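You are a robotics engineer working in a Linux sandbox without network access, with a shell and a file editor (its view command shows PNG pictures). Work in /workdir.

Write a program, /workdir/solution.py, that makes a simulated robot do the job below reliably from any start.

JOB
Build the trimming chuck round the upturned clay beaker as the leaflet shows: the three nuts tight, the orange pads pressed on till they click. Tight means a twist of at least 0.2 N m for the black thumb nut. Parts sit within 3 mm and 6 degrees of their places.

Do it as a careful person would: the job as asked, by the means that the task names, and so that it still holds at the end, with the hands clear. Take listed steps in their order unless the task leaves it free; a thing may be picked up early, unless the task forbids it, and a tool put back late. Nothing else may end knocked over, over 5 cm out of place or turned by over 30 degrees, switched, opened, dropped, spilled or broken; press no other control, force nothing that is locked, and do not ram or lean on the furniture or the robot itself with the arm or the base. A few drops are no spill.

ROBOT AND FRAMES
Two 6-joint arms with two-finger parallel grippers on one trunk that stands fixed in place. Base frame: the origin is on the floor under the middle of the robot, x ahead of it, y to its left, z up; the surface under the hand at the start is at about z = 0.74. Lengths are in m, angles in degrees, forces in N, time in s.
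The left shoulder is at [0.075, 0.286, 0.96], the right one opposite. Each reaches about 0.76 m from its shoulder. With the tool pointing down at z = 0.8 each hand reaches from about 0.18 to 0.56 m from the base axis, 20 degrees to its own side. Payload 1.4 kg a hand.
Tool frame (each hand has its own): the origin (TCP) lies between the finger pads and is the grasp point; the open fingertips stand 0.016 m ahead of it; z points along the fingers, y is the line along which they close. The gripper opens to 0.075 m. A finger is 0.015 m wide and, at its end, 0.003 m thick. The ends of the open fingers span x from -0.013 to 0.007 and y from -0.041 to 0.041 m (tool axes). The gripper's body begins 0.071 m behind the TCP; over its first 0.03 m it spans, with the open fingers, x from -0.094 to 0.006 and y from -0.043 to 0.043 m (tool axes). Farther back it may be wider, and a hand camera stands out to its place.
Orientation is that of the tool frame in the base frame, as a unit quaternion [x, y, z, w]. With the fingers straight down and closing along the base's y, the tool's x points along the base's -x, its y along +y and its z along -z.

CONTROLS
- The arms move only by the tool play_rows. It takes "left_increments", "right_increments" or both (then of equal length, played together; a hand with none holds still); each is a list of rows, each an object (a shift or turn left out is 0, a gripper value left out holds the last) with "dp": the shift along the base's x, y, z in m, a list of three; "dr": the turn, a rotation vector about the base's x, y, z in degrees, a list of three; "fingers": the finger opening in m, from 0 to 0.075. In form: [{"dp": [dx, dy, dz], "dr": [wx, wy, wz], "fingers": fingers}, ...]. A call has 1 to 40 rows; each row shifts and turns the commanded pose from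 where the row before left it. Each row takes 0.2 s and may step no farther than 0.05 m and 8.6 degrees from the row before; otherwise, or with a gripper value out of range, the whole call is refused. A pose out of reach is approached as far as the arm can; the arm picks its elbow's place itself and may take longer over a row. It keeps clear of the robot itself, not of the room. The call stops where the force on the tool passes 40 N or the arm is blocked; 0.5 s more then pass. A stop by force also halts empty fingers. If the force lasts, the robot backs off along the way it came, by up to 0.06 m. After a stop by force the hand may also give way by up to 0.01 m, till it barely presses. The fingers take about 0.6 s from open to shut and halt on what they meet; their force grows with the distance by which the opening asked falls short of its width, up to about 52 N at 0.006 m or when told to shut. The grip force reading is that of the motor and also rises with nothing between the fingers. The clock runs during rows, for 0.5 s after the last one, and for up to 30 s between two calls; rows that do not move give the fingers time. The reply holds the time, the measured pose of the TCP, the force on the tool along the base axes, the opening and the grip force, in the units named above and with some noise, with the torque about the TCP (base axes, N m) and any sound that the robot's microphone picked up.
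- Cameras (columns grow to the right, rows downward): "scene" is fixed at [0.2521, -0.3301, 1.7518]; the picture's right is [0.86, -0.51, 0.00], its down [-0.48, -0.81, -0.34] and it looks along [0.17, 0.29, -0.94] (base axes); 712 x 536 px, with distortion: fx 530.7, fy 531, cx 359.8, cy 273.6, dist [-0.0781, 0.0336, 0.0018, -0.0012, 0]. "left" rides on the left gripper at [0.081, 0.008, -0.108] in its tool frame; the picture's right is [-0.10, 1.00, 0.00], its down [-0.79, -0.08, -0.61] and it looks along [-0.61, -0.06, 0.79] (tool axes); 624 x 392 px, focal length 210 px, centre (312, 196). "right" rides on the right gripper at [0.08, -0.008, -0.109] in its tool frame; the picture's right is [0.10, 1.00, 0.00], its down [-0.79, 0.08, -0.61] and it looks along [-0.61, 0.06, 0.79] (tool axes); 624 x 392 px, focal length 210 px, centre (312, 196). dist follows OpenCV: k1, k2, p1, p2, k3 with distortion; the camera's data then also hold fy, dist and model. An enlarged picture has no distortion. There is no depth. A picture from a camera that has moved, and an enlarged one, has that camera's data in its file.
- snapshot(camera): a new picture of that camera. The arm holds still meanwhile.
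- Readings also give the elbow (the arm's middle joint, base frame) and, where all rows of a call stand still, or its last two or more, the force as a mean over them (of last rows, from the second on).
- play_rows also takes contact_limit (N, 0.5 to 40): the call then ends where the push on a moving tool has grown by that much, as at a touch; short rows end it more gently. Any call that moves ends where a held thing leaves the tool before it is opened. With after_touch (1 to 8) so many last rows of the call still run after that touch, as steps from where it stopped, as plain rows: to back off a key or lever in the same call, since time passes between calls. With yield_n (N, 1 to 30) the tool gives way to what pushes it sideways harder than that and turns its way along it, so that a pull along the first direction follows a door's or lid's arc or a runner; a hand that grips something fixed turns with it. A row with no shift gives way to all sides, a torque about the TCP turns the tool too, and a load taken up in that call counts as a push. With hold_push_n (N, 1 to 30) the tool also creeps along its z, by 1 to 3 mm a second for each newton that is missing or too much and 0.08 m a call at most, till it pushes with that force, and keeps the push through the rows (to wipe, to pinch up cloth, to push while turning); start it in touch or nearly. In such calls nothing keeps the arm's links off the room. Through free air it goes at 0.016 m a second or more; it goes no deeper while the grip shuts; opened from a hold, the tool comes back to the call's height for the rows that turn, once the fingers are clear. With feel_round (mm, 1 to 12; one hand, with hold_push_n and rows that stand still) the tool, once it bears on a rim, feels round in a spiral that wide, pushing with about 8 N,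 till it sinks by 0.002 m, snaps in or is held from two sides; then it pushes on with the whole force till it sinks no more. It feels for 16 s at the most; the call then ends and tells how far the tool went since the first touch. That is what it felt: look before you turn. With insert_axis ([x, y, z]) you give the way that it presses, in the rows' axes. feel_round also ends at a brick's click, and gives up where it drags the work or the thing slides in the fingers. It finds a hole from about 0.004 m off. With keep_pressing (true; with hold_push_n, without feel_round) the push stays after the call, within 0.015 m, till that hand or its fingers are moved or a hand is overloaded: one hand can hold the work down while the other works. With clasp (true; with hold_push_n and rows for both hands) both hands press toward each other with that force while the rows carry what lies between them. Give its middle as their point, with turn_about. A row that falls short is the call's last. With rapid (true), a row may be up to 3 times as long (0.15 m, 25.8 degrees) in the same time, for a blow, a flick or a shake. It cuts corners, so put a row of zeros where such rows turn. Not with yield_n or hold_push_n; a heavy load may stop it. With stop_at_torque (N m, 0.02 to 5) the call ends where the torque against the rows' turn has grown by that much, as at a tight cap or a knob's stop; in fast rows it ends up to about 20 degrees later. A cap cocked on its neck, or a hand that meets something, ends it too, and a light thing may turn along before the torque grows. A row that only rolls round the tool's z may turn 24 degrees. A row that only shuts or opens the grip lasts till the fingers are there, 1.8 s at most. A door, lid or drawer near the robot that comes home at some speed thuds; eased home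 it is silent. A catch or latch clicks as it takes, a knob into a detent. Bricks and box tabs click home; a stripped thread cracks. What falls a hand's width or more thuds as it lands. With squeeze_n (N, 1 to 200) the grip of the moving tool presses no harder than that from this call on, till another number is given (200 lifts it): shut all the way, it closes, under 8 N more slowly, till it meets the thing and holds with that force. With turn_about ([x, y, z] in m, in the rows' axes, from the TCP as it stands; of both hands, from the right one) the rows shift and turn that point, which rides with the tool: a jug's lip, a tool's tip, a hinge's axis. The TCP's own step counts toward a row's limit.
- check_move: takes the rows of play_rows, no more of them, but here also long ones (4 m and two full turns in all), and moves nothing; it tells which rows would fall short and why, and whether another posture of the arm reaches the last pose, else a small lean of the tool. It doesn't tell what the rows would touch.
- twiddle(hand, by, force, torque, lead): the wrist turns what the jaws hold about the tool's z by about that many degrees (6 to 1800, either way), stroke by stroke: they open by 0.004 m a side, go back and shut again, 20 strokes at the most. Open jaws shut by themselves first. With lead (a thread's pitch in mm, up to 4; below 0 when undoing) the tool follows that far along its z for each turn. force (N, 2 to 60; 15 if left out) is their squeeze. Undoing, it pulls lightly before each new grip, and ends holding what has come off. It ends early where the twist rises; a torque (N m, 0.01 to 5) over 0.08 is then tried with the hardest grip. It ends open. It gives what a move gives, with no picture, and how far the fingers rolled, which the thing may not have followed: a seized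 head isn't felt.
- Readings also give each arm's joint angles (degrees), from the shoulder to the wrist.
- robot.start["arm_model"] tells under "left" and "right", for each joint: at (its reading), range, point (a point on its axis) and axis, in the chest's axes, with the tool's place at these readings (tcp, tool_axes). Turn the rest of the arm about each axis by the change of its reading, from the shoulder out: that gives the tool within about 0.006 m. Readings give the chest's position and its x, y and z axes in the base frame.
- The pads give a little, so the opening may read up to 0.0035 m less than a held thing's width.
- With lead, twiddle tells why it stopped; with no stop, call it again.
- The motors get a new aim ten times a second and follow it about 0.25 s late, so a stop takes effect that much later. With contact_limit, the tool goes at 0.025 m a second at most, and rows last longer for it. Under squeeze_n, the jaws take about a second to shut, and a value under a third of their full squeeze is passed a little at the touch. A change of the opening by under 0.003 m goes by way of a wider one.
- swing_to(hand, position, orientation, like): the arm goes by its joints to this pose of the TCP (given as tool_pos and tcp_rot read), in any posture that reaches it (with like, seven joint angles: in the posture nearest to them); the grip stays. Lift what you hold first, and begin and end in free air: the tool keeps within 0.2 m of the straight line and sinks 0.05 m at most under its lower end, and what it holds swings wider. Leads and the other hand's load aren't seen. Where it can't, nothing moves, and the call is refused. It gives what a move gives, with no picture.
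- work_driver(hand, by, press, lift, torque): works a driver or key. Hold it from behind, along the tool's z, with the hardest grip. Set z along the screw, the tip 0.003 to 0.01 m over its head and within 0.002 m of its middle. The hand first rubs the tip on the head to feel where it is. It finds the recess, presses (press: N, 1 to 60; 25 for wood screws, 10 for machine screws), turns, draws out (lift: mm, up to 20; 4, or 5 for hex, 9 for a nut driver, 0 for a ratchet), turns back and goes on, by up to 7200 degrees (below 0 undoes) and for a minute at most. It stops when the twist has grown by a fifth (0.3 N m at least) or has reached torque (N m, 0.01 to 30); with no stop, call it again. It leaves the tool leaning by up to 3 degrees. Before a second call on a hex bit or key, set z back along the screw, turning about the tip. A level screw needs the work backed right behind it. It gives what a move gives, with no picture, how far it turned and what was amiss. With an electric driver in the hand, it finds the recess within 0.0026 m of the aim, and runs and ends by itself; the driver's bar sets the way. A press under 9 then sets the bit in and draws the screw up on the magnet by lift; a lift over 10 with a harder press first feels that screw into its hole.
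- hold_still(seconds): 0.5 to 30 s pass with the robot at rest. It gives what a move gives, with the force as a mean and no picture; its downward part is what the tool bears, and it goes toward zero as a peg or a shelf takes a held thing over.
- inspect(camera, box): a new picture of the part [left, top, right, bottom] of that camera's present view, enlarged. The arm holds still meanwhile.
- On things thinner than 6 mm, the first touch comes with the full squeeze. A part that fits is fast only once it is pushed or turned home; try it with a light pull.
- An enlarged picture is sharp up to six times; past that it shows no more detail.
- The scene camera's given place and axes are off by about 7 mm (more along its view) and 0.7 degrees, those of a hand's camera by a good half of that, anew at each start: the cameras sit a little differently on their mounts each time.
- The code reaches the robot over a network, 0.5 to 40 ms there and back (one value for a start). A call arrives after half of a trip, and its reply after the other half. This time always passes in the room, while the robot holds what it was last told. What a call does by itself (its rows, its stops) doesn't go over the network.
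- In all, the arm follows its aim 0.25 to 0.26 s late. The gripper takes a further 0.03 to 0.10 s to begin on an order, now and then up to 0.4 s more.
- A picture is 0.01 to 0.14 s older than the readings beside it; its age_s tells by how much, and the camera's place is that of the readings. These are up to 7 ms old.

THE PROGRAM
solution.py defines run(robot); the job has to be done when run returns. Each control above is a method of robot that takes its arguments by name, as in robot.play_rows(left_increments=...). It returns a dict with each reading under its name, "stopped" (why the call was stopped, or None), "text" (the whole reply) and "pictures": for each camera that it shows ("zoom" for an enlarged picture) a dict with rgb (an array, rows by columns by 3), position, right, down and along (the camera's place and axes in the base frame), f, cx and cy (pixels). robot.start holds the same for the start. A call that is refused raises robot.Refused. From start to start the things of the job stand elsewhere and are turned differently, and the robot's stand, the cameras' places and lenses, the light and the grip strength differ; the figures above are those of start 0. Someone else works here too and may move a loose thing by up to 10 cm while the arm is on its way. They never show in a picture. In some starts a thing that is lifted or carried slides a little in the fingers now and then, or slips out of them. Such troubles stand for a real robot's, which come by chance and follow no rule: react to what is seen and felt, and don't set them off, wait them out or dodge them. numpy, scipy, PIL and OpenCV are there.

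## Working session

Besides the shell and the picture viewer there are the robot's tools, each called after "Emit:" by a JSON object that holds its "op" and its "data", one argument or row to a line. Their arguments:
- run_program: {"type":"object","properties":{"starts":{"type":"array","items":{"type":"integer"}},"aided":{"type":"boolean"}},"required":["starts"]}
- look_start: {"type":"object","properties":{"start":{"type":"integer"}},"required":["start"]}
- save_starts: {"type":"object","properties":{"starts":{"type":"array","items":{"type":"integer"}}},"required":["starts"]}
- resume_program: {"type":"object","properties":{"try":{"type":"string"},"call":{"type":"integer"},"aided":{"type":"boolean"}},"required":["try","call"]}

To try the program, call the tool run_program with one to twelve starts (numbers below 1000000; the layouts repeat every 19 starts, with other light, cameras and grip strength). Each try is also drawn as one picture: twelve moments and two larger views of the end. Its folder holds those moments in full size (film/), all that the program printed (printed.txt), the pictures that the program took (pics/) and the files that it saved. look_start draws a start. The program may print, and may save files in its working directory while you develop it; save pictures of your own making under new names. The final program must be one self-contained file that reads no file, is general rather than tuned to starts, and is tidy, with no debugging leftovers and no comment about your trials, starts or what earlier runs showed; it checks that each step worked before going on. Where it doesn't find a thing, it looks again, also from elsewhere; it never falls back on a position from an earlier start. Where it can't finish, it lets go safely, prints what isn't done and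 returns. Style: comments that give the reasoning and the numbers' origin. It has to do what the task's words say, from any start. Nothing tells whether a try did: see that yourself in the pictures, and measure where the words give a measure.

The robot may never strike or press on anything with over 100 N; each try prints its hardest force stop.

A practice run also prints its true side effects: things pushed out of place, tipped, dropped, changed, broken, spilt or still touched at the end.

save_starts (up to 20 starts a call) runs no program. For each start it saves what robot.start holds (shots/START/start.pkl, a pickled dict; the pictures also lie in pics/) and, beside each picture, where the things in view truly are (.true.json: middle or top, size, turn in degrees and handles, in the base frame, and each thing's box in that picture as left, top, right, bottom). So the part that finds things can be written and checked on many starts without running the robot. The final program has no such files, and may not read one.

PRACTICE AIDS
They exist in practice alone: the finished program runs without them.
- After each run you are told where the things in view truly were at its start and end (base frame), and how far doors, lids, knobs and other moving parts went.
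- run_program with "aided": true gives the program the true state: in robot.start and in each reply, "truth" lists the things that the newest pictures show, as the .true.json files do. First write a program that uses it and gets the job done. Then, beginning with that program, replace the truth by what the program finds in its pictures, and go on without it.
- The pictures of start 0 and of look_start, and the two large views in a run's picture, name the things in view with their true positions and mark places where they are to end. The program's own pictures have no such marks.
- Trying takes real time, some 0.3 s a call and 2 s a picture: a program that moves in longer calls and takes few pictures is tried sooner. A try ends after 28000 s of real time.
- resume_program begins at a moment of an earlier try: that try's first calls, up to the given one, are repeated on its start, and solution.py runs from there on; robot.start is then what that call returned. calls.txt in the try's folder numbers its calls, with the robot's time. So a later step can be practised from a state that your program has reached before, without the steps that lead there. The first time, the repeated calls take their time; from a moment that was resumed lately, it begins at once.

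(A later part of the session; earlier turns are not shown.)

```bash
cd /workdir && sed -n 1370,1830p solution.py
```

```text
# ranges of brightness, of red over green and of green over blue. Steel has no colour of its own.
ANY, GREY = (-9, 9), (-0.16, 0.16)
TINTS = {
    "table": ((-0.8, 0.17), GREY, GREY), "cone": ((0.1, 9), GREY, GREY),
    "nut": ((-9, -0.27), (-0.25, 0.25), (-0.3, 0.3)),
    "slider": (ANY, (-9, -0.15), (-9, -0.1)), "pad": (ANY, (0.45, 9), (0.1, 9)),
    "beaker": ((-9, 0), (0.35, 9), (0.2, 9)), "spinner": (ANY, (0.03, 0.5), (0.3, 9)),
    "rack": (ANY, (0.15, 0.75), (0.3, 9)), "steel": (ANY, (-0.3, 0.3), (-0.3, 0.3)),
}
# The turns worth trying, in degrees: up to the thing's symmetry, in steps its fit can bridge.
YAWS = {"plate": range(0, 120, 3), "rack": range(0, 180, 4), "slider": range(0, 360, 12)}
SURE = 0.65         # a fit this good is taken without looking further
TALLEST = 0.2       # things that are not of the kit are taken to be no higher than this


def attitudes(kind, roll=0):
    """The poses worth trying for a part that rests over the origin, rolled over by so many degrees."""
    pose = resting(kind, rot([roll * DEG, 0, 0]))
    yaws = range(0, 360, 10) if roll else YAWS.get(kind, [0])
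    return [upright(0, 0, 0, yaw * DEG) @ pose for yaw in yaws]


def box_mean(grid, width):
    cells = 2 * round(width / Relief.CELL / 2) + 1
    return cv2.blur(grid.astype(np.float32), (cells, cells))


class Overview:
    """All that one camera (a hand's, or else the scene's) sees of the table."""

    def __init__(self, eyes, arm=None):
        self.eyes, self.arm = eyes, arm
        self.name = arm.side if arm else "scene"
        self.size = np.array(eyes.lenses[self.name]["rgb"].shape[1::-1])
        # Doubled, a pixel is about a millimetre of table for either kind of camera.
        self.picture = eyes.enlarge(self.name, [0, 0, *self.size], scale=2)
        self.places = Relief.places()
        self.reachable = np.min([a.bearing(self.places)[1] for a in eyes.arms], 0) < 0.85
        self.reachable &= Relief.bare(eyes.arms) < TABLE + MM
        self.struck = np.zeros(self.picture.size[::-1], bool)
        self.veiled = self.struck.copy() if arm else self.veil()
        self.measure_tints()
        for thing in eyes.things:
            self.strike(thing)

    def sample(self, image, heights):
        """The image as it falls on the map's cells at those heights; zero outside the view."""
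        points = np.dstack([self.places, np.broadcast_to(heights, Relief.CELLS)])
        pixels = self.picture.project(self.eyes.camera(self.arm), points)[0]
        return cv2.remap(image.astype(np.float32), pixels.astype(np.float32), None, cv2.INTER_NEAREST)

    def veil(self):
        """The pixels in which the scene camera has an arm before it, whose grey could pass for table."""
        pixels = np.dstack(np.meshgrid(*(np.arange(4, length, 8) for length in self.picture.size)))
        clear = self.eyes.in_view(self.eyes.scene[:3, 3] + self.picture.rays(self.eyes.scene, pixels), 0.0)
        return cv2.resize(clear.astype(np.uint8), self.picture.size) == 0

    def measure_tints(self):
        """Most of what the arms can reach is table; its colour is followed across the picture."""
        logs = np.log(cv2.GaussianBlur(self.picture.rgb, (0, 0), 1).astype(np.float32) + 8)
        self.tints = logs @ np.array([[1 / 3, 1, 0], [1 / 3, -1, 1], [1 / 3, 0, -1]], np.float32)
        middle = self.sample(self.tints * ~self.veiled[..., None], TABLE)[Relief.before_robot()]
        shown = middle[:, 0] > np.log(9)
        self.tints -= np.median(middle[shown], axis=0) if shown.any() else 0.0
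        plain = (np.abs(self.tints) < [0.2, 0.1, 0.1]).all(-1, keepdims=True) & ~self.veiled[..., None]
        sums = np.dstack([self.tints * plain, plain]).astype(np.float32)
        sums = cv2.blur(cv2.blur(sums, (201, 201)), (201, 201))
        self.tints -= sums[..., :3] / (sums[..., 3:] + 0.1)

    def coloured(self, kind):
        low, high = np.array(TINTS[kind], np.float32).T
        return cv2.inRange(self.tints, low, high) > 0

    def edgy(self):
        """Where nine enlarged pictures show sharp edges: all that gives thin steel away."""
        edgy = np.zeros_like(self.struck)
        for corner in itertools.product((0, 0.3, 0.6), repeat=2):
            tile = self.eyes.enlarge(self.name, [*self.size * corner, *self.size * np.add(corner, 0.4)])
            scale = self.picture.f / tile.f
            warp = np.c_[scale * np.eye(2), self.picture.centre - scale * tile.centre]
            edges = np.pad(norm(tile.grain)[8:-8, 8:-8], 8)
            edgy |= cv2.warpAffine(edges, warp, self.picture.size) > 0.6
        return edgy

    def silhouette(self, kind, pose, margin=0.0):
        """The pixels that a part would cover, and those within a margin of it."""
        covered = np.zeros_like(self.struck, np.uint8)
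        for solid in SHAPES[kind].solids:
            pixels, depth = self.picture.project(self.eyes.camera(self.arm), carry(pose, solid.points))
            if depth.min() > 0.05:
                hull = cv2.convexHull(pixels.round().astype(np.int32))
                cv2.fillConvexPoly(covered, hull, 1)
                cv2.polylines(covered, [hull], True, 1, int(2 * margin * self.picture.f / depth.min()) + 1)
        return covered > 0

    def strike(self, thing):
        """Mark the pixels that a known thing accounts for."""
        self.struck |= self.silhouette(thing.kind, thing.pose, 4 * MM)

    def likeness(self, kind, pose):
        """How well a pose suits the colours: the kind's own within it, the table's around it."""
        within, rim, beyond = (self.silhouette(kind, pose, margin * MM) for margin in (0, 4, 9))
        own = self.coloured(kind if kind in TINTS else "steel")
        if not within.any():
            return 0.0
        if kind == "plate" or carry(pose, part_skin(kind, 5 * MM))[:, 2].min() > TABLE + 3 * MM:
            # On a support it is seen against that, mirrors that if steel, and may be half hidden.
            return min(own[within].mean() / 0.4, 1) if kind in TINTS else 1.0
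        plain = (self.coloured("table") | self.struck)[beyond & ~rim]
        return min((own & ~self.struck)[within].mean() / 0.75, 1) * min(plain.mean() / 0.9, 1) ** 2

    def peaks(self, score, height, spacing, count):
        """The best few cells within reach, each as its score and its place at that height."""
        score, found = score * self.reachable, []
        while score.max() > 0 and len(found) < count:
            place = self.places.reshape(-1, 2)[score.argmax()]
            found.append((score.max(), np.r_[place, height]))
            score[norm(self.places - place) < spacing] = 0
        return found

    def patches(self, kind, height, size):
        """Places (at that height) of patches of a kind's colour and size on the open table."""
        def around(grid):
            near, far = span + 16 * MM, span + 50 * MM
            band = box_mean(grid, far) * far ** 2 - box_mean(grid, near) * near ** 2
            return band / (far ** 2 - near ** 2)

        span = size.max()
        own = self.sample((self.coloured(kind) if kind in TINTS else self.edgy) & ~self.struck, height)
        plain = around(self.sample(self.coloured("table") | self.struck, height))
        patch = (box_mean(box_mean(own, span), span / 2) - around(own)) * span / size.min()
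        tops = (patch > 0.2) & (patch == ndimage.maximum_filter(patch, int(span / Relief.CELL) + 3))
        score = np.where(tops & (plain > 0.35), patch * plain ** 2, 0)
        return self.peaks(score, height, span / 2, 2 * KIT[kind] + 8)

    def rims(self):
        """Places about which edges run round as the plate's rim does; its face may match the table.

        A camera that looks flat across the table and is a little off misjudges sizes by a tenth.
        Seeking at several heights makes up for that.
        """
        x, y = np.mgrid[-65:66, -65:66] * Relief.CELL
        ring = np.exp(-((np.hypot(x, y) - PLATE_RADIUS) / (4 * MM)) ** 2 + 2j * np.arctan2(x, y))
        found = []
        for height in PLATE_FACE + np.arange(-45, 46, 15) * MM:
            grain = grain_of(self.sample(self.picture.tone, height))
            score = cv2.filter2D(grain[..., 0], -1, ring.real) + cv2.filter2D(grain[..., 1], -1, ring.imag)
            found += self.peaks(score, height, PLATE_RADIUS, 2)
        return sorted(found, key=by_score, reverse=True)[:10]

    def fits(self, picture, kind, poses, slack):
        """Try poses of a part, each up to slack off, on a close-up; the best three and how they fit."""
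        shape, camera = SHAPES[kind], Unknown(self.eyes.camera(self.arm))
        middle = carry(poses[0], shape.middle)
        blockers = [(t.shape.solids, t.pose, 0.3 * MM) for t in self.eyes.things
                    if norm(t.middle - middle) < t.shape.reach + shape.reach + 0.03]
        pixel, depth = picture.project(camera.pose, middle)
        trials = []
        for pose in poses:
            trial = Sighting(picture, camera, shape, Unknown(pose), lambda: blockers)
            shift, score = best_shift(trial, int(slack * picture.f / depth))
            pose = shifted(pose, picture.ground(camera.pose, pixel + shift, middle[2]) - middle)
            trial.thing = Unknown(pose, AFLOAT if kind == "plate" else STANDING)
            trials.append((score, trial))
        for _, trial in sorted(trials, key=by_score, reverse=True)[:3]:
            if trial.count >= 8:
                adjust([trial], (4, 2, 1))
                yield trial.share * min(best_shift(trial, 1)[1] / 0.5, 1), trial.thing.pose

    def examine(self, kind, poses, slack):
        """Which of some poses suits both the edges in a close-up and the colours best, and how well."""
        shape = SHAPES[kind]
        picture = self.eyes.shoot(self.arm, carry(poses[0], shape.middle), shape.reach + slack)
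        fits = self.fits(picture, kind, poses, slack)
        return max(((edges * self.likeness(kind, pose), pose) for edges, pose in fits),
                   key=by_score, default=(0, None))

    def trials(self, kind, hints):
        """Close-up fits of a kind at each place where one may stand, the likeliest first."""
        shape, poses = SHAPES[kind], attitudes(kind)
        size = np.ptp(shape.bounds, axis=0)[:2]
        slack = 12 * MM + 0.1 * size.max()
        yield from (self.examine(kind, [pose], slack) for pose in hints)
        if kind == "rod":
            for rack in [thing for thing in self.eyes.things if thing.kind == "rack"]:
                yield from (self.examine(kind, [rack.pose @ hole], 4 * MM) for hole in RACK_HOLES)
            return
        over = -shape.bounds[0][2] if kind == "plate" else carry(poses[0], shape.middle)[2]
        for _, spot in self.rims() if kind == "plate" else self.patches(kind, TABLE + over, size):
            quality, pose = self.examine(kind, [shifted(p, spot - over * UP) for p in poses], slack)
            if quality > FOUND and norm(carry(pose, shape.middle) - spot) > slack / 2:
                quality, pose = self.examine(kind, [pose], slack)   # it may lie farther off still
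            yield quality, pose

    def find(self, kind, least, hints):
        """Add to the known things what is missing of a kind and fits at least that well.

        Fits that fall short of that are added to the hints, for other views to try.
        """
        def same(a, b):
            return norm((a.middle - b.middle)[:2]) < 20 * MM

        known = [thing for thing in self.eyes.things if thing.kind == kind]
        missing, fits = KIT[kind] - len(known), []
        for count, (quality, pose) in enumerate(self.trials(kind, list(hints)) if missing else ()):
            thing = Thing(kind, pose, STANDING)
            if quality > FOUND and not any(same(thing, other) for other in known):
                # A plain bit of steel fits many things.
                quality *= self.eyes.trust(thing) * (0.82 if kind == "pin" else 1)
                fits = [fit for fit in fits if not same(thing, fit[1]) or fit[0] > quality]
                if not any(same(thing, fit[1]) for fit in fits):
                    fits.append((quality, thing))
            tried = count + 1 >= len(hints) + len(RACK_HOLES) * (kind == "rod")
            if tried and sum(quality > SURE for quality, _ in fits) >= missing:
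                break
        fits.sort(key=by_score, reverse=True)
        for quality, thing in fits[:missing]:
            if quality > least:
                self.eyes.things.append(thing)
                self.strike(thing)
            elif all(apart(thing.pose, pose) > 8 * MM for pose in hints):
                hints.append(thing.pose)

    def novelties(self, kind):
        """Pixels amid patches of a kind's colour that were not there at first and are no known part."""
        picture, camera = self.picture, self.eyes.camera(self.arm)
        change = np.min([cv2.GaussianBlur(norm(picture.tone - tone), (0, 0), 2)
                         for tone in self.eyes.laid_out], 0)
        new = (change > 2 * np.median(change) + 4) & self.coloured(kind if kind in TINTS else "steel")
        if kind not in TINTS:   # the table where a part used to stand is new and grey, too
            new &= ndimage.maximum_filter(norm(picture.grain), 9) > 0.5
        for thing in self.eyes.things:
            if thing.kind in GRIPS:
                new &= ~self.silhouette(thing.kind, thing.pose, 3 * MM)
        size = SHAPES[kind].reach / MM
        new = cv2.GaussianBlur(new.astype(np.float32), (0, 0), size / 3)
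        rows, columns = np.nonzero((new > 0.06) & (new == ndimage.maximum_filter(new, int(size))))
        pixels = np.c_[columns, rows][np.argsort(-new[rows, columns])]
        places = picture.ground(camera, pixels, TABLE)
        return pixels[self.reachable.ravel()[Relief.cells(places)] & self.eyes.in_view(places, 15 * MM)][:8]

    def leads(self, kind):
        """For each novelty: how well a part fits it at best, a close-up, and its likeliest poses there."""
        shape, camera, slack = SHAPES[kind], self.eyes.camera(self.arm), 8 * MM + SHAPES[kind].reach / 2
        for pixel in self.novelties(kind):
            def on_ray(height):
                return self.picture.ground(camera, pixel, height)

            levels = [TABLE]
            for thing in self.eyes.things:      # it may have landed on top of something
                top = thing.place[2] + (0 if thing.kind == "plate" else thing.shape.height)
                point = carry(inverse(thing.pose), on_ray(top))
                if not thing.fallen and min(solid.distance(point) for solid in thing.shape.solids) < 8 * MM:
                    levels.append(top)
            picture, fits = self.eyes.shoot(self.arm, on_ray(TABLE), shape.reach + slack), []
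            for level, roll in itertools.product(levels, (0, *TOPPLED.get(kind, ()))):
                poses = attitudes(kind, roll)
                place = on_ray(level + carry(poses[0], shape.middle)[2])
                poses = [shifted(pose, [*place[:2], level]) for pose in poses]
                fits += sorted(self.fits(picture, kind, poses, slack), key=by_score, reverse=True)[:2]
            fits.sort(key=by_score, reverse=True)
            if fits:
                yield fits[0][0], picture, [pose for _, pose in fits[:12]]

    def clutter(self):
        """How high unknown things can be in each cell, going by where the table shows.

        A thing that stands in a cell hides the table behind every point of its height.
        """
        # A black thing's lit top is no darker than a shadow, but lies close to its dark parts.
        known = ndimage.binary_dilation(self.struck, iterations=6)
        black = ndimage.binary_opening((self.tints[..., 0] < -0.9) & ~known, iterations=3)
        dim = ndimage.binary_dilation(black, iterations=25) & (self.tints[..., 0] < -0.25)
        covered = ndimage.binary_opening((dim | ~self.coloured("table")) & ~known, np.ones((5, 5)))
        free = ~covered & ~self.veiled
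        # Grey that sharp edges cut off from the wide table is a drawing, or the side of a board.
        smooth = free & (known | (norm(self.picture.grain) < 0.4))
        patches = ndimage.label(ndimage.binary_opening(smooth, np.ones((5, 5))))[0]
        wide = (patches > 0) & (np.bincount(patches.ravel())[patches] > 200 ** 2)
        free &= ndimage.binary_dilation(wide, iterations=8)
        possible = np.ones(Relief.CELLS, bool)
        heights = np.full(Relief.CELLS, TABLE, np.float32)
        for height in np.arange(0, TALLEST, 10 * MM) + TABLE:
            possible &= self.sample(free, height) == 0
            heights[possible] = height + 10 * MM
        return heights


# ---------------------------------------------------------------- handling

REGRIP = 1.5    # what setting a part down on the way counts as, against awkwardness
SHALLOW = 0.15  # and what each millimetre of a shallower grip does

RAKE_GAP = 6 * MM   # room between a rake and the part as it comes down

# One carry: the azimuths at which the part is taken and placed, and the pose it goes to.
Move = collections.namedtuple("Move", "cost thing arm pitch taken placed depth goal")


def slipped(grip):
    """How a held part may sit once it has swung between the pads, spun about its axis or slid along it."""
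    for size in (-2, -1, 1, 2):
        yield frame(PAD_MIDDLE, rot([0, 12 * size * DEG, 0])) @ frame(-PAD_MIDDLE) @ grip
        yield grip @ upright(0, 0, 0, 12 * size * DEG)
        yield grip @ upright(0, 0, 6 * size * MM, 0)


class Hands:
    """Both arms and the cameras at work on the things of one table."""

    def __init__(self, robot):
        self.robot = robot
        self.arms = [Arm(robot, "left"), Arm(robot, "right")]
        self.things = []
        self.eyes = Eyes(robot, self.arms, self.things)
        self.ground = np.full(Relief.CELLS, TABLE + TALLEST, np.float32)
        self.plate = self.bench = None
        self.ghosts = []    # parts as they will stand in the finished chuck
        self.dropped = []   # parts as they were when they slipped out
        self.last_move = None
        self.failed = []    # the moves that went wrong in the present step

    def other(self, arm):
        return self.arms[1 - self.arms.index(arm)]

    def loose(self, kind):
        return [thing for thing in self.things if thing.kind == kind and not thing.fitted]

    def relief(self, *without, extra=()):
        absent = [*without, *(arm.held for arm in self.arms)]
        return Relief(self.ground, [*extra, *(thing for thing in self.things if thing not in absent)])

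    def look(self, wanted, centre, radius, *arms, thorough=False):
        """Fit things to close-ups by these arms' cameras (None: the scene's).

        Tells whether the first thing was found and none of the others is plainly missing.
        """
        pictures = [self.eyes.shoot(arm, centre, radius) for arm in arms]
        shares = self.eyes.study(pictures, wanted, thorough=thorough)
        return shares[wanted[0]] is not None and all(s is None or s >= FOUND for s in shares.values())

    def find_again(self, thing, margin, *arms):
        """Look at a part where it is believed to be; failing that, once more with every camera."""
        if not any(self.look([thing], thing.middle, thing.shape.reach + margin, *cameras)
                   for cameras in (arms, (*self.arms, None))):
            raise self.astray(thing, "is not where it should be")

    def astray(self, thing, how):
        """The trouble of a part that is not to be had; what looked like it is trusted less from now on."""
        self.eyes.mirages.append(Thing(thing.kind, thing.pose))
        return Trouble(f"the {thing.kind} {how}")

    # ------------------------------------------------------------ getting about

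    def aloft(self, arm, bearing, pitch=10 * DEG):
        """A pose high and near the arm's base."""
        place = arm.linkage.base + [0.26 * np.cos(bearing), 0.26 * np.sin(bearing), 1.0]
        return frame(place, tool_axes(bearing, pitch))

    def out_of_view(self, arm):
        """A pose aloft well to the arm's own side, unless that is where the scene camera is."""
        places = np.insert(Relief.places()[Relief.before_robot()][::97], 2, TABLE, 1)
        poses = [self.aloft(arm, arm.outward * bearing * DEG) for bearing in (85, 45, 0)]
        return min(poses, key=lambda pose: round(5 * np.mean(self.eyes.view_past(arm, pose, places) < 0)))

    def make_room(self, arm, way):
        """Send the other arm aside if it stands in this one's way."""
        other = self.other(arm)
        if berth(arm, way, other).min() < min(0.035, berth(arm, [arm.pose], other)[0] - MM):
            self.travel(other, self.aloft(other, other.outward * 40 * DEG))

    def travel(self, arm, goal, opening=None):
        """Go to a pose by a clear way."""
        relief = self.relief()
        width = arm.opening if opening is None else max(opening, arm.opening)
        way = route(arm, arm.pose, goal, relief, width)
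        if way is None:
            middle = self.aloft(arm, arm.bearing(arm.pose[:3, 3])[0])
            legs = [route(arm, *ends, relief, width) for ends in ((arm.pose, middle), (middle, goal))]
            if None in legs:
                raise Trouble(f"the {arm.side} arm finds no clear way")
            way = legs[0] + legs[1]
        self.make_room(arm, way)
        arm.follow(way, opening)

    def take_post(self, worker, centre, lowest, under=0.02):
        """Bring the idle hand's camera to where it sees the work across the worker's own view.

        Returns the idle arm, or None (the scene camera) if it has no place with that much room under it.
        """
        arm = self.other(worker)
        own_view = unit((centre - self.eyes.camera(worker)[:3, 3]) * [1, 1, 0])
        poses = [arm.pose]
        for way, rise, distance, aside in itertools.product(
                np.arange(0, 360, 12) * DEG, np.array([22, 35, 50]) * DEG, (0.23, 0.3, 0.4, 0.5),
                np.array([-30, 0, 30]) * DEG):
            eye = centre + distance * rot(UP * way) @ [-np.cos(rise), 0, np.sin(rise)]
            # 22 degrees off the tool's axis the view passes well beyond the fingertips.
            axes = tool_axes(way + aside, 68 * DEG - rise)
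            poses.append(frame(eye - axes @ arm.mount[:3, 3], axes))
        relief, poses = self.relief(), np.array(poses)
        for allowed in (lambda: arm.linkage.room(poses) > 25 * MM,
                        lambda: berth(arm, poses, worker, [lowest]) > 0.05,
                        lambda: relief.clearance(outline(arm, poses, WIDE_OPEN) - under * UP) > 0.02):
            poses = poses[allowed()]
            if not len(poses):
                return None
        cameras = poses @ arm.mount
        sight = centre - cameras[:, :3, 3]
        moves = norm(poses[:, :3, 3] - arm.pose[:3, 3])
        costs = (1.5 * (unit(sight * [1, 1, 0]) @ own_view) ** 2 + norm(sight) / 0.3
                 + 0.4 * (moves > MM) + 0.3 * moves + 6 * (1 - (unit(sight) * cameras[:, :3, 2]).sum(1)))
        blockers = [(worker.solids(), worker.pose, 3 * MM)]
        blockers += [(t.shape.solids, t.pose, -0.3 * MM) for t in self.things
                     if t is not worker.held and norm(t.place - centre) < 0.25]
        points = centre + corners((-0.012, 0, 0.012), (-0.012, 0, 0.012), (0, 0.006))

        def cost_with_view(i):
            own = [(arm.solids(WIDE_OPEN)[:9], poses[i], 3 * MM)]
            return costs[i] + 4 * hidden(points, cameras[i, :3, 3], blockers + own).mean()

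        for i in sorted(np.argsort(costs)[:60], key=cost_with_view)[:6]:
            if moves[i] < MM:
                return arm
            way = route(arm, arm.pose, poses[i], relief, WIDE_OPEN)
            if way and berth(arm, way, worker).min() > min(0.02, berth(arm, [arm.pose], worker)[0] - MM):
                arm.follow(way, WIDE_OPEN)
                return arm
        return None

    # ------------------------------------------------------------ taking stock

    def face(self, arm, aside):
        """Hold a hand aloft, looking that far to its own side of the plate (None: out of the way)."""
        if aside is None:
            return self.travel(arm, self.out_of_view(arm), WIDE_OPEN)
        ahead = np.clip(arm.bearing(self.plate.place)[0], -1, 1) if self.plate else 0.0
        self.travel(arm, self.aloft(arm, ahead + arm.outward * aside, 30 * DEG), WIDE_OPEN)

    def face_both(self, aside):
        for arm in self.arms:
            self.face(arm, aside)

    def anchor(self):
        """Find the plate; as first seen it fixes the frame that cameras and arms are fitted into."""
        for aside, least in ((None, 0.55), (0.0, 0.55), (40 * DEG, FOUND), (None, FOUND)):
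            self.face_both(aside)
            Overview(self.eyes).find("plate", least, [])
            if self.things:
                # Where it seems too high or askew, that is the camera's error.
                plate = self.plate = self.things[0]
                level = upright(*plate.place[:2], PLATE_FACE, heading(plate.pose))
                self.eyes.scene = level @ inverse(plate.pose) @ self.eyes.scene
                plate.pose, plate.fitted = level, True
                for spread in (STANDING, None):
                    plate.spread = spread
                    self.look([plate], plate.place, 0.13, None)
                return
        raise Trouble("the plate is nowhere to be seen")
```

```bash
cd /workdir && sed -n 1830,2280p solution.py
```

```text
    def missing(self):
        """The kinds of which not all are accounted for."""
        return [kind for kind in KIT if sum(thing.kind == kind for thing in self.things) < KIT[kind]]

    def survey(self):
        """Find every loose part afresh, and how high other things may stand.

        The scene camera looks with the arms aside and with them ahead, as each hides some of
        the table. The hands' cameras add views from the side. Doubtful fits are taken last.
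        """
        def overview(arm=None):
            view = Overview(self.eyes, arm)
            if disturbed:   # what has been moved, or has rolled, is still near the rest
                view.reachable &= self.on_table(view.places, 0.2)
            elif arm is None:
                self.eyes.laid_out.append(view.picture.tone)
            return view

        def map_clutter(view):
            hulls.append(view.clutter())
            self.ground = np.maximum(np.min(hulls, 0), Relief.bare(self.arms))

        def take_in(arm, least):
            view = overview(arm)
            for kind in self.missing():
                view.find(kind, least, hints[kind])
            map_clutter(view)

        self.face_both(None)
        hulls, disturbed = [], self.bench is not None
        hints = {kind: [thing.pose for thing in self.loose(kind) if not thing.fallen] for kind in KIT}
        for thing, ghost in itertools.product(self.dropped, self.ghosts):
            if ghost.kind == thing.kind and apart(ghost.pose, thing.pose) < 0.03:
                hints[thing.kind].append(ghost.pose)    # it may have dropped into its seat
        self.things[:] = [thing for thing in self.things if thing.fitted]
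        take_in(None, SURE)
        self.face_both(0.0)
        take_in(None, SURE)
        registered = [arm for arm in self.arms if self.register(arm)]
        for arm in registered:
            take_in(arm, SURE)
            self.face(arm, 40 * DEG)
            take_in(arm, SURE)
        for least in (0.55, FOUND):
            for aside in (None, 0.0):
                if disturbed and self.missing():
                    self.face_both(aside)
                    view = overview()
                    self.hunt(view, least + 0.1)
                    map_clutter(view)
            for aside, arm in itertools.product((20 * DEG, -20 * DEG, None), self.arms):
                if self.missing():
                    self.face(arm, aside)
                    take_in(arm if arm in registered and aside else None, least)
        if not disturbed:   # between the parts as they were laid out there is surely table
            self.bench = ConvexHull([thing.place[:2] for thing in self.things], qhull_options="QJ")

    def plausible(self, thing):
        """Whether a part can be where it seems to be: not deep under the plate, nor inside a thing."""
        def depth(a, b):
            points = carry(inverse(b.pose) @ a.pose, part_skin(a.kind, 3 * MM))
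            return -min(solid.distance(points).min() for solid in b.shape.solids)

        # The solids lack their holes, so pins and rods may seem to pierce other parts.
        slender = "pin", "rod"
        depths = [depth(thing, other) for other in self.things if other.kind not in slender]
        depths += [depth(other, thing) for other in self.things if thing.kind in slender]
        way = thing.middle - self.plate.place
        return max(depths) < 3.5 * MM and (way[2] > 0 or norm(way[:2]) > PLATE_RADIUS - 20 * MM)

    def hunt(self, view, least):
        """Seek what is missing, however it may lie, wherever the scene camera shows something new.

        From above alone, lying and leaning look much alike, so a hand's camera has the last word.
        """
        def promise(lead):
            kind, share, _, poses = lead
            thing = Thing(kind, poses[0])
            near = any(old.kind == kind and apart(old.pose, thing.pose) < 0.12 for old in self.dropped)
            return share * self.eyes.trust(thing) + 0.2 * near + 0.2 * self.plausible(thing)

        def quality(thing, learn=False):
            weight = self.eyes.trust(thing) * (1 if thing.spread is STANDING else 0.88)
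            self.things.append(thing)
            share = self.eyes.study(pictures, [thing], learn)[thing] or 0
            self.things.pop()
            return share * weight

        leads = [(kind, *lead) for kind in self.missing() if kind in GRIPS for lead in view.leads(kind)]
        for kind, share, picture, poses in sorted(leads, key=promise, reverse=True)[:5]:
            centre = carry(poses[0], SHAPES[kind].middle)
            taken = any(norm(thing.middle - centre) < 12 * MM for thing in self.things)
            if share < GONE or taken or kind not in self.missing():
                continue
            # While parts are missing the map is incomplete, so the hand stays well above the table.
            near, far = sorted(self.arms, key=lambda arm: arm.bearing(centre)[1])
            arm = (self.take_post(far, centre, far.pose, under=0.06)
                   or self.take_post(near, centre, near.pose, under=0.06))
            pictures = [picture, self.eyes.shoot(arm, centre, SHAPES[kind].reach + 25 * MM)]
            thing = max((Thing(kind, pose, spread) for pose in poses for spread in (STANDING, TUMBLED)),
                        key=quality)
            if quality(thing, learn=True) > least and self.plausible(thing):
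                self.things.append(thing)
                view.strike(thing)

    def check_table(self):
        """Notice if a loose part has been moved, before an arm can run into it."""
        for thing in self.things:
            reach = thing.shape.reach
            if not thing.fitted and thing.kind != "rod" and self.eyes.in_view(thing.middle, reach + 15 * MM):
                picture = self.eyes.shoot(None, thing.middle, reach + 10 * MM)
                share = self.eyes.study([picture], [thing], learn=False)[thing]
                if share is not None and share < GONE and thing.watched:
                    raise Trouble(f"the {thing.kind} has been moved")
                thing.watched |= (share or 0) > SURE

    def register(self, arm):
        """Tie an arm to the plate; its camera is first tied to its fingers."""
        for rise in (0, 20 * MM, 40 * MM):
            if rise:
                arm.glide(raised(arm.pose, 20 * MM))
            arm.calibrated = arm.calibrated or self.eyes.calibrate(arm)
            if arm.calibrated and self.look([self.plate], self.plate.place, 0.14, arm, None, thorough=True):
                return True
        return False

    # ------------------------------------------------------------ picking up and setting down

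    def dislike(self, pitch, azimuth):
        """By arm: the extra cost of grips like those that went wrong, so that the next try differs."""
        extra = np.zeros((len(self.arms), *np.broadcast(pitch, azimuth).shape))
        for move in self.failed:
            for used in {move.taken, move.placed} - {None}:
                unlike = np.hypot((pitch - move.pitch) / (15 * DEG), wrap(azimuth - used) / (35 * DEG))
                extra[self.arms.index(move.arm)] += 0.5 * np.exp(-unlike ** 2)
        return extra

    def costs(self, kind, place, relief, **options):
        """The awkwardness of holding a part at a place, by arm, pitch and azimuth."""
        costs = [grip_costs(arm, kind, place, relief, **options) for arm in self.arms]
        return costs + self.dislike(PITCHES[:, None], AZIMUTHS)

    def tool_costs(self, kind, tools, relief, spare=7 * MM, **options):
        """The same by arm for any tool poses."""
        openings = open_for(kind, spare), open_for(kind, 0)
        return np.array([awkwardness(arm, tools, relief, openings, **options) for arm in self.arms])

    def costs_at(self, kind, goal, relief, onward=(), **options):
        """The same for letting go of it at a goal, and at that goal's shifts onward."""
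        lean = goal[:3, :3] @ rot(-UP * heading(goal))
        return np.max([self.costs(kind, goal[:3, 3] + shift, relief, spare=RELEASE, lean=lean, **options)
                       for shift in (0, *onward)], 0)

    def spare_spots(self, thing, relief, count=8):
        """Empty places on the table, the handiest for the two arms first."""
        height = relief.layers[0].reshape(relief.CELLS)
        room = ndimage.distance_transform_edt(height < TABLE + MM)[::5, ::5] * relief.CELL
        places = relief.places()[::5, ::5]
        radius = thing.shape.reach if thing.fallen else np.abs(np.array(thing.shape.bounds)[:, :2]).max()
        distances = np.array([arm.bearing(places)[1] for arm in self.arms])
        costs = (np.abs(distances - 0.38).max(0) + 0.3 * norm(places - self.plate.place[:2])
                 - np.minimum(room, radius + 0.05))
        costs[(room < radius + 0.022) | (distances.min(0) > 0.55) | ~self.on_table(places)] = np.inf
        spots = []
        while len(spots) < count and np.isfinite(costs.min()):
            spots.append(np.r_[places.reshape(-1, 2)[costs.argmin()], TABLE])
            costs[norm(places - spots[-1][:2]) < 0.05] = np.inf
        return spots

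    def stands(self, thing, relief):
        """Where a part can be stood aside: a rod in an empty hole of the rack, others on the table."""
        if thing.kind != "rod":
            return self.spare_spots(thing, relief)
        holes = [rack.pose @ hole for rack in self.loose("rack") for hole in RACK_HOLES]
        rods = [rod for rod in self.loose("rod") if rod is not thing]
        return [hole[:3, 3] for hole in holes if all(apart(hole, rod.pose) > 0.02 for rod in rods)]

    def on_table(self, places, margin=0.04):
        sides = self.bench.equations
        return (places[..., :2] @ sides[:, :2].T + sides[:, 2]).max(-1) < margin

    def plan(self, thing, goal, rise, onward=()):
        """The next move toward a goal that is entered from that far above.

        Where no one grip suits both ends, the part goes by way of a spare spot, where
        it can change hands and pitch and be turned.
        """
        kind, relief = thing.kind, self.relief(thing)
        if thing.fallen:
            ends = [thing.pose]
            if kind == "pin":   # it is the same either way up
                ends.append(thing.pose @ frame(UP * thing.shape.height, rot([np.pi, 0, 0])))
            plans = [(self.plan_fallen(thing, pose, goal, rise, relief), pose) for pose in ends]
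            move, thing.pose = min(plans, key=lambda plan: plan[0].cost)
            return move
        turn = round(wrap(heading(goal) - heading(thing.pose)) / TURN_STEP) % len(AZIMUTHS)
        moves = []
        for depth in [PLAIN, *SHALLOW_GRIPS.get(kind, ())]:
            here = self.costs(kind, thing.place, relief, depth=depth)
            there = self.costs_at(kind, goal, relief, onward, rise=rise, depth=depth) + SHALLOW * sum(depth)
            direct = Carry(kind, here, there)
            moves.append(Move(direct.costs[turn], thing, *direct.choice(turn, self.arms), depth, goal))
            regrip = REGRIP * (4 if kind == "rod" else 1)     # a rod has to be threaded into the rack
            if moves[-1].cost <= here.min() + there.min() + regrip:
                continue
            for place in self.stands(thing, relief):
                spot = self.costs(kind, place, relief, slack=3 * MM, depth=depth)
                first, rest = Carry(kind, here, spot), Carry(kind, spot, there).costs
                rest = np.minimum(rest, chained(Carry(kind, spot, spot).costs, rest)[0] + REGRIP)
                total, share = (table[turn] for table in chained(first.costs, rest))
                pose = upright(*place, heading(thing.pose) + AZIMUTHS[share])
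                moves.append(Move(total + regrip, thing, *first.choice(share, self.arms), depth, pose))
        return min(moves, key=by_score)

    def plan_fallen(self, thing, pose, goal, rise, relief):
        """The same for a part that lies at pose.

        Taken with the fingers leaning toward its foot, it can be tipped upright without the hand
        getting level. Where no such grip is to be had, it is first laid down anew in the open.
        """
        kind, hinge, lying = thing.kind, unit(np.cross(UP, pose[:3, 2])), TOPPLED[thing.kind][0]
        grips, held = fallen_grips(kind, pose)
        pitches, azimuths, depths = zip(*grips)
        over = max(thing.overlap(pose @ held[0]) + 6 * MM, 25 * MM)
        here = self.tool_costs(kind, pose @ held, relief, 6 * MM, rise=over)
        here += self.dislike(np.array(pitches), np.array(azimuths))
        spins = np.array([upright(0, 0, 0, azimuth) for azimuth in AZIMUTHS[::2]])
        targets = [] if kind in SLANTS else [(goal, 0)]
        targets += [(frame(place), SLANTS.get(kind, 0)) for place in self.stands(thing, relief)[:4]]
        targets += [(frame(place), lying) for place in self.spare_spots(thing, relief, 4)]
        moves, onward = [Move(np.inf, thing, *[None] * 6)], np.full_like(here, np.inf)
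        for target, slant in targets:
            poses = target @ spins @ resting(kind, rot(hinge * (slant * DEG - tilt(pose))) @ pose[:3, :3])
            tools = poses @ held[:, None]
            if target is goal:
                there = self.tool_costs(kind, tools, relief, RELEASE, rise=rise)
                there[:, [depth != PLAIN for depth in depths]] = np.inf
            else:
                there = self.tool_costs(kind, tools, relief, rise=35 * MM, slack=2 * MM) + REGRIP
            if slant == lying:
                there += (there + onward[..., None]).min((0, 1))
            else:
                onward = np.minimum(onward, there.min(2))
            total = here[..., None] + there
            arm, grip, spin = np.unravel_index(total.argmin(), total.shape)
            moves.append(Move(total.min(), thing, self.arms[arm], pitches[grip], azimuths[grip],
                              None if slant else azimuth_of(tools[grip, spin]), depths[grip],
                              goal if target is goal else poses[spin]))
        return min(moves, key=by_score)

    def straddle(self, arm, thing, azimuth, pitch, depth=PLAIN, spare=7 * MM):
        """Bring the open fingers down on both sides of a part, looking at each stage."""
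        def grip(height=0.0):
            return raised(hold(thing.kind, thing.pose, azimuth, pitch, depth), height)

        hold = fallen_grip if thing.fallen else grip_pose
        clear = thing.overlap(grip())
        self.travel(arm, pulled_in(arm, [grip(clear + 25 * MM)])[0], open_for(thing.kind, spare))
        self.make_room(arm, [grip()])
        self.find_again(thing, 25 * MM, arm)
        arm.glide(grip(clear + 4 * MM))
        self.find_again(thing, 5 * MM, arm)
        arm.glide(grip())
        self.find_again(thing, 5 * MM, arm)
        if norm(gap(grip(), arm.pose)[:3]) > 1.2 * MM:
            arm.glide(grip())

    def grasp(self, move):
        arm, thing = move.arm, move.thing
        width, tips, squeeze = GRIPS[thing.kind]
        self.last_move = move
        self.straddle(arm, thing, move.taken, move.pitch, move.depth)
        arm.set_fingers(0.0, squeeze_n=squeeze)
        if abs(arm.opening - width * MM) > 4.5 * MM:
            raise self.astray(thing, "was not between the fingers")
        arm.heard_click = thing.watched = False
        arm.held, arm.grip, arm.grip_spread = thing, inverse(arm.pose) @ thing.pose, FRESH_GRIP
        arm.grip[1, 3] -= carry(arm.grip, UP * (tips + move.depth[0] + 4) * MM)[1]     # the jaws centre it

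    def pick(self, move):
        arm, thing = move.arm, move.thing
        self.grasp(move)
        # What has rolled under the rim of the plate has to be drawn out before it is lifted.
        points = carry(thing.pose, thing.shape.points) - self.plate.place
        inmost = points[norm(points[:, :2]).argmin()]
        under = PLATE_RADIUS + 3 * MM - norm(inmost[:2])
        if thing.fallen and under > 0 and inmost[2] < -15 * MM:
            arm.glide(shifted(arm.pose, unit(inmost * [1, 1, 0]) * under + 2 * MM * UP))
        arm.glide(pulled_in(arm, [raised(arm.pose, 25 * MM)], 4 * MM)[0])
        self.check_hold(arm)

    def check_hold(self, arm, *watchers):
        """See how the part sits in the fingers now, as it may have slid or swung."""
        def share(grip, learn=False):
            arm.grip, arm.grip_spread = grip, FRESH_GRIP
            return self.eyes.study(pictures, [thing], learn)[thing]

        thing, grip = arm.held, arm.grip
        if arm.opening < (GRIPS[thing.kind][0] - 5) * MM:
            raise Trouble(f"the {thing.kind} has slipped out")
        middle = carry(arm.pose @ grip, thing.shape.middle)
        pictures = [self.eyes.shoot(camera, middle, thing.shape.reach + 12 * MM)
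                    for camera in (arm, *watchers)]
        seen = share(grip, learn=True)
        if seen is None:    # it is hidden from the cameras, so the fingers' word has to do
            thing.pose = arm.pose @ grip
        elif seen < SURE:
            slip = max(slipped(grip), key=lambda slip: share(slip) or 0)
            if (share(slip) or 0) > max(SURE, seen + 0.15):
                share(slip, learn=True)     # the plan no longer fits, but it can now be put down well
                raise Trouble(f"the {thing.kind} has shifted in the fingers")
            if share(grip, learn=True) < FOUND:
                raise self.astray(thing, "is not to be seen in the fingers")

    def holding(self, arm, pose, azimuth, height=0.0):
        """The tool pose that puts the held part over pose; a round one may face any way."""
        if arm.held.kind != "slider" and azimuth is not None:
            pose = pose @ upright(0, 0, 0, azimuth - azimuth_of(pose @ inverse(arm.grip)))
        return raised(pose @ inverse(arm.grip), height)

    def lower(self, arm, pose, azimuth, end, leg=6 * MM, give=3 * MM):
        """Bring the held part down to a height over pose, or until it bears.

        The arm is a spring of some 2 N/mm, so how far it stays behind its command tells the
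        push better than the force reading does. The joints' friction alone can hold it back by
        3 mm, but then it keeps moving. Returns the height that the part got to.
        """
        def reached():
            return (arm.pose @ arm.grip)[2, 3] - pose[2, 3]

        height = reached() - max(arm.lag[2], 0)
        while height > end + 1e-6:
            heights, before = np.linspace(height, max(height - leg, end), 4)[1:], reached()
            height = heights[-1]
            if not arm.reach_for([self.holding(arm, pose, azimuth, h) for h in heights]):
                raise Trouble(f"the {arm.side} arm was stopped with the {arm.held.kind}")
            if arm.lag[2] > give + 3 * MM * (before - reached() > 0.4 * leg):
                break
        return reached()

    def let_go(self, arm):
        """Take the push off, open the fingers a little and draw them up clear of the part."""
        thing = arm.held
        arm.play([nudged(arm.reading, np.r_[0, 0, -MM, 0, 0, 0])] * 2)
        thing.pose, thing.spread = arm.pose @ arm.grip, doubt(2, 2)
        arm.held = None
        under_collar = thing.kind == "rod" and carry(inverse(arm.grip), PAD_MIDDLE)[2] < ROD_COLLAR
        arm.set_fingers(open_for(thing.kind, RELEASE + 3.5 * MM * under_collar), squeeze_n=200)
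        self.rise_from(arm, thing)

    def rise_from(self, arm, thing):
        arm.glide(pulled_in(arm, [raised(arm.pose, thing.overlap(arm.pose) + 12 * MM)], 3 * MM)[0])

    def set_down(self, arm, pose, azimuth):
        """Put the held part on the table."""
        thing = arm.held
        self.travel(arm, self.holding(arm, pose, azimuth, 30 * MM))
        self.check_hold(arm)
        arm.glide(self.holding(arm, pose, azimuth, 6 * MM))
        self.lower(arm, pose, azimuth, -12 * MM, leg=3 * MM, give=2.5 * MM)
        self.let_go(arm)
        pose = nudged(pose, gap(thing.pose, pose) * [1, 1, 0, 0, 0, 1])
        if tilt(pose) < 45 * DEG:   # from a slant it has dropped onto its foot
            pose = upright(*pose[:2, 3], TABLE, heading(pose))
        thing.pose, thing.spread = pose, STANDING
        self.find_again(thing, 10 * MM, arm)

    def fetch(self, things, goal, rise, onward=()):
        """Get one of the parts in hand, held so that it can go to the goal; the last move."""
        for _ in range(5):
            move = min((self.plan(thing, goal, rise, onward) for thing in things), key=by_score)
            things = [move.thing]
            if np.isfinite(move.cost):
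                self.pick(move)
                if move.goal is goal:
                    return move
                self.set_down(move.arm, move.goal, move.placed)
            elif self.takeable(move.thing):
                break
            else:
                self.free_up(move.thing)
        raise self.astray(things[0], "cannot be brought to its place")

    def put_aside(self, arm):
        """Stand the held part wherever that is easiest."""
        thing, relief = arm.held, self.relief()
        options = [upright(*place, azimuth) for place in self.stands(thing, relief) for azimuth in AZIMUTHS]
        tools = np.array(options).reshape(-1, 4, 4) @ inverse(arm.grip)
        costs = awkwardness(arm, tools, relief, [open_for(thing.kind)], slack=3 * MM)
        if not np.isfinite(costs).any():
            raise Trouble(f"there is no place to put the {thing.kind}")
        self.set_down(arm, options[costs.argmin()], azimuth_of(tools[costs.argmin()]))

    # ------------------------------------------------------------ parts that no hand can take

    def takeable(self, thing, *without, extra=()):
        relief = self.relief(thing, *without, extra=extra)
        if thing.fallen:
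            tools = thing.pose @ fallen_grips(thing.kind, thing.pose)[1]
            return np.isfinite(self.tool_costs(thing.kind, tools, relief, 6 * MM)).any()
        return np.isfinite(self.costs(thing.kind, thing.place, relief, slack=MM)).any()

    def carry_off(self, thing):
        """Carry a part to a spare spot that the finished chuck leaves open; whether that can be done."""
        here = self.costs(thing.kind, thing.place, self.relief(thing))
        later, moves = self.relief(thing, extra=self.ghosts), []
        for place in self.spare_spots(thing, later) if np.isfinite(here.min()) else ():
            way = Carry(thing.kind, here, self.costs(thing.kind, place, later, slack=3 * MM))
            turn = way.costs.argmin()
            pose = upright(*place, heading(thing.pose) + AZIMUTHS[turn])
            moves.append(Move(way.costs[turn], thing, *way.choice(turn, self.arms), PLAIN, pose))
        move = min(moves, key=by_score, default=None)
        if move is None or not np.isfinite(move.cost):
            return False
        self.pick(move)
        self.set_down(move.arm, move.goal, move.placed)
        return True

    def free_up(self, thing, later=()):
        """See to it that a part can be taken, even once the later things stand in the chuck."""
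        for _ in range(4):
            if self.takeable(thing, extra=later):
                return
            if not thing.fallen and (self.carry_off(thing) or self.rake(thing, later)):
                continue
            near = [other for other in self.things if 0 < apart(other.pose, thing.pose) < 0.2
                    and not (other.fitted or other.fallen or other.kind in ("rack", "rod"))]
            if not any(self.takeable(thing, other) and self.carry_off(other) for other in near):
                break
        raise self.astray(thing, "is where no hand can take it")

    def rake_ways(self, thing, later):
        """Clear ways to push a part, as (awkwardness of taking it afterwards, angle, shifts)."""
        relief, ahead = self.relief(thing), self.relief(thing, extra=later)
        body = carry(thing.pose, part_skin(thing.kind, 5 * MM)) + MM * UP
        for angle, length in itertools.product(AZIMUTHS[::2], (0.03, 0.055, 0.08)):
            shifts = np.outer(np.linspace(-RAKE_GAP, length, 8), rot(UP * angle)[:, 0])
            end = thing.place + shifts[-1]
            if self.on_table(end) and relief.clearance(body + shifts[1:, None]).min() > 7 * MM:
                # Where one push is not enough, it should at least bring the part nearer.
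                then = min(self.costs(thing.kind, end, ahead, slack=4 * MM).min(),
                           100 * min(arm.bearing(end)[1] for arm in self.arms))
                yield then + 40 * length, angle, shifts

    def rake(self, thing, later):
        """Draw a part toward where it can be taken; whether there is a way to.

        A slider held on its side is a hook that reaches 5 cm beyond the fingers, and the hand
        is then rolled so that its camera no longer keeps it from leaning.
        """
```

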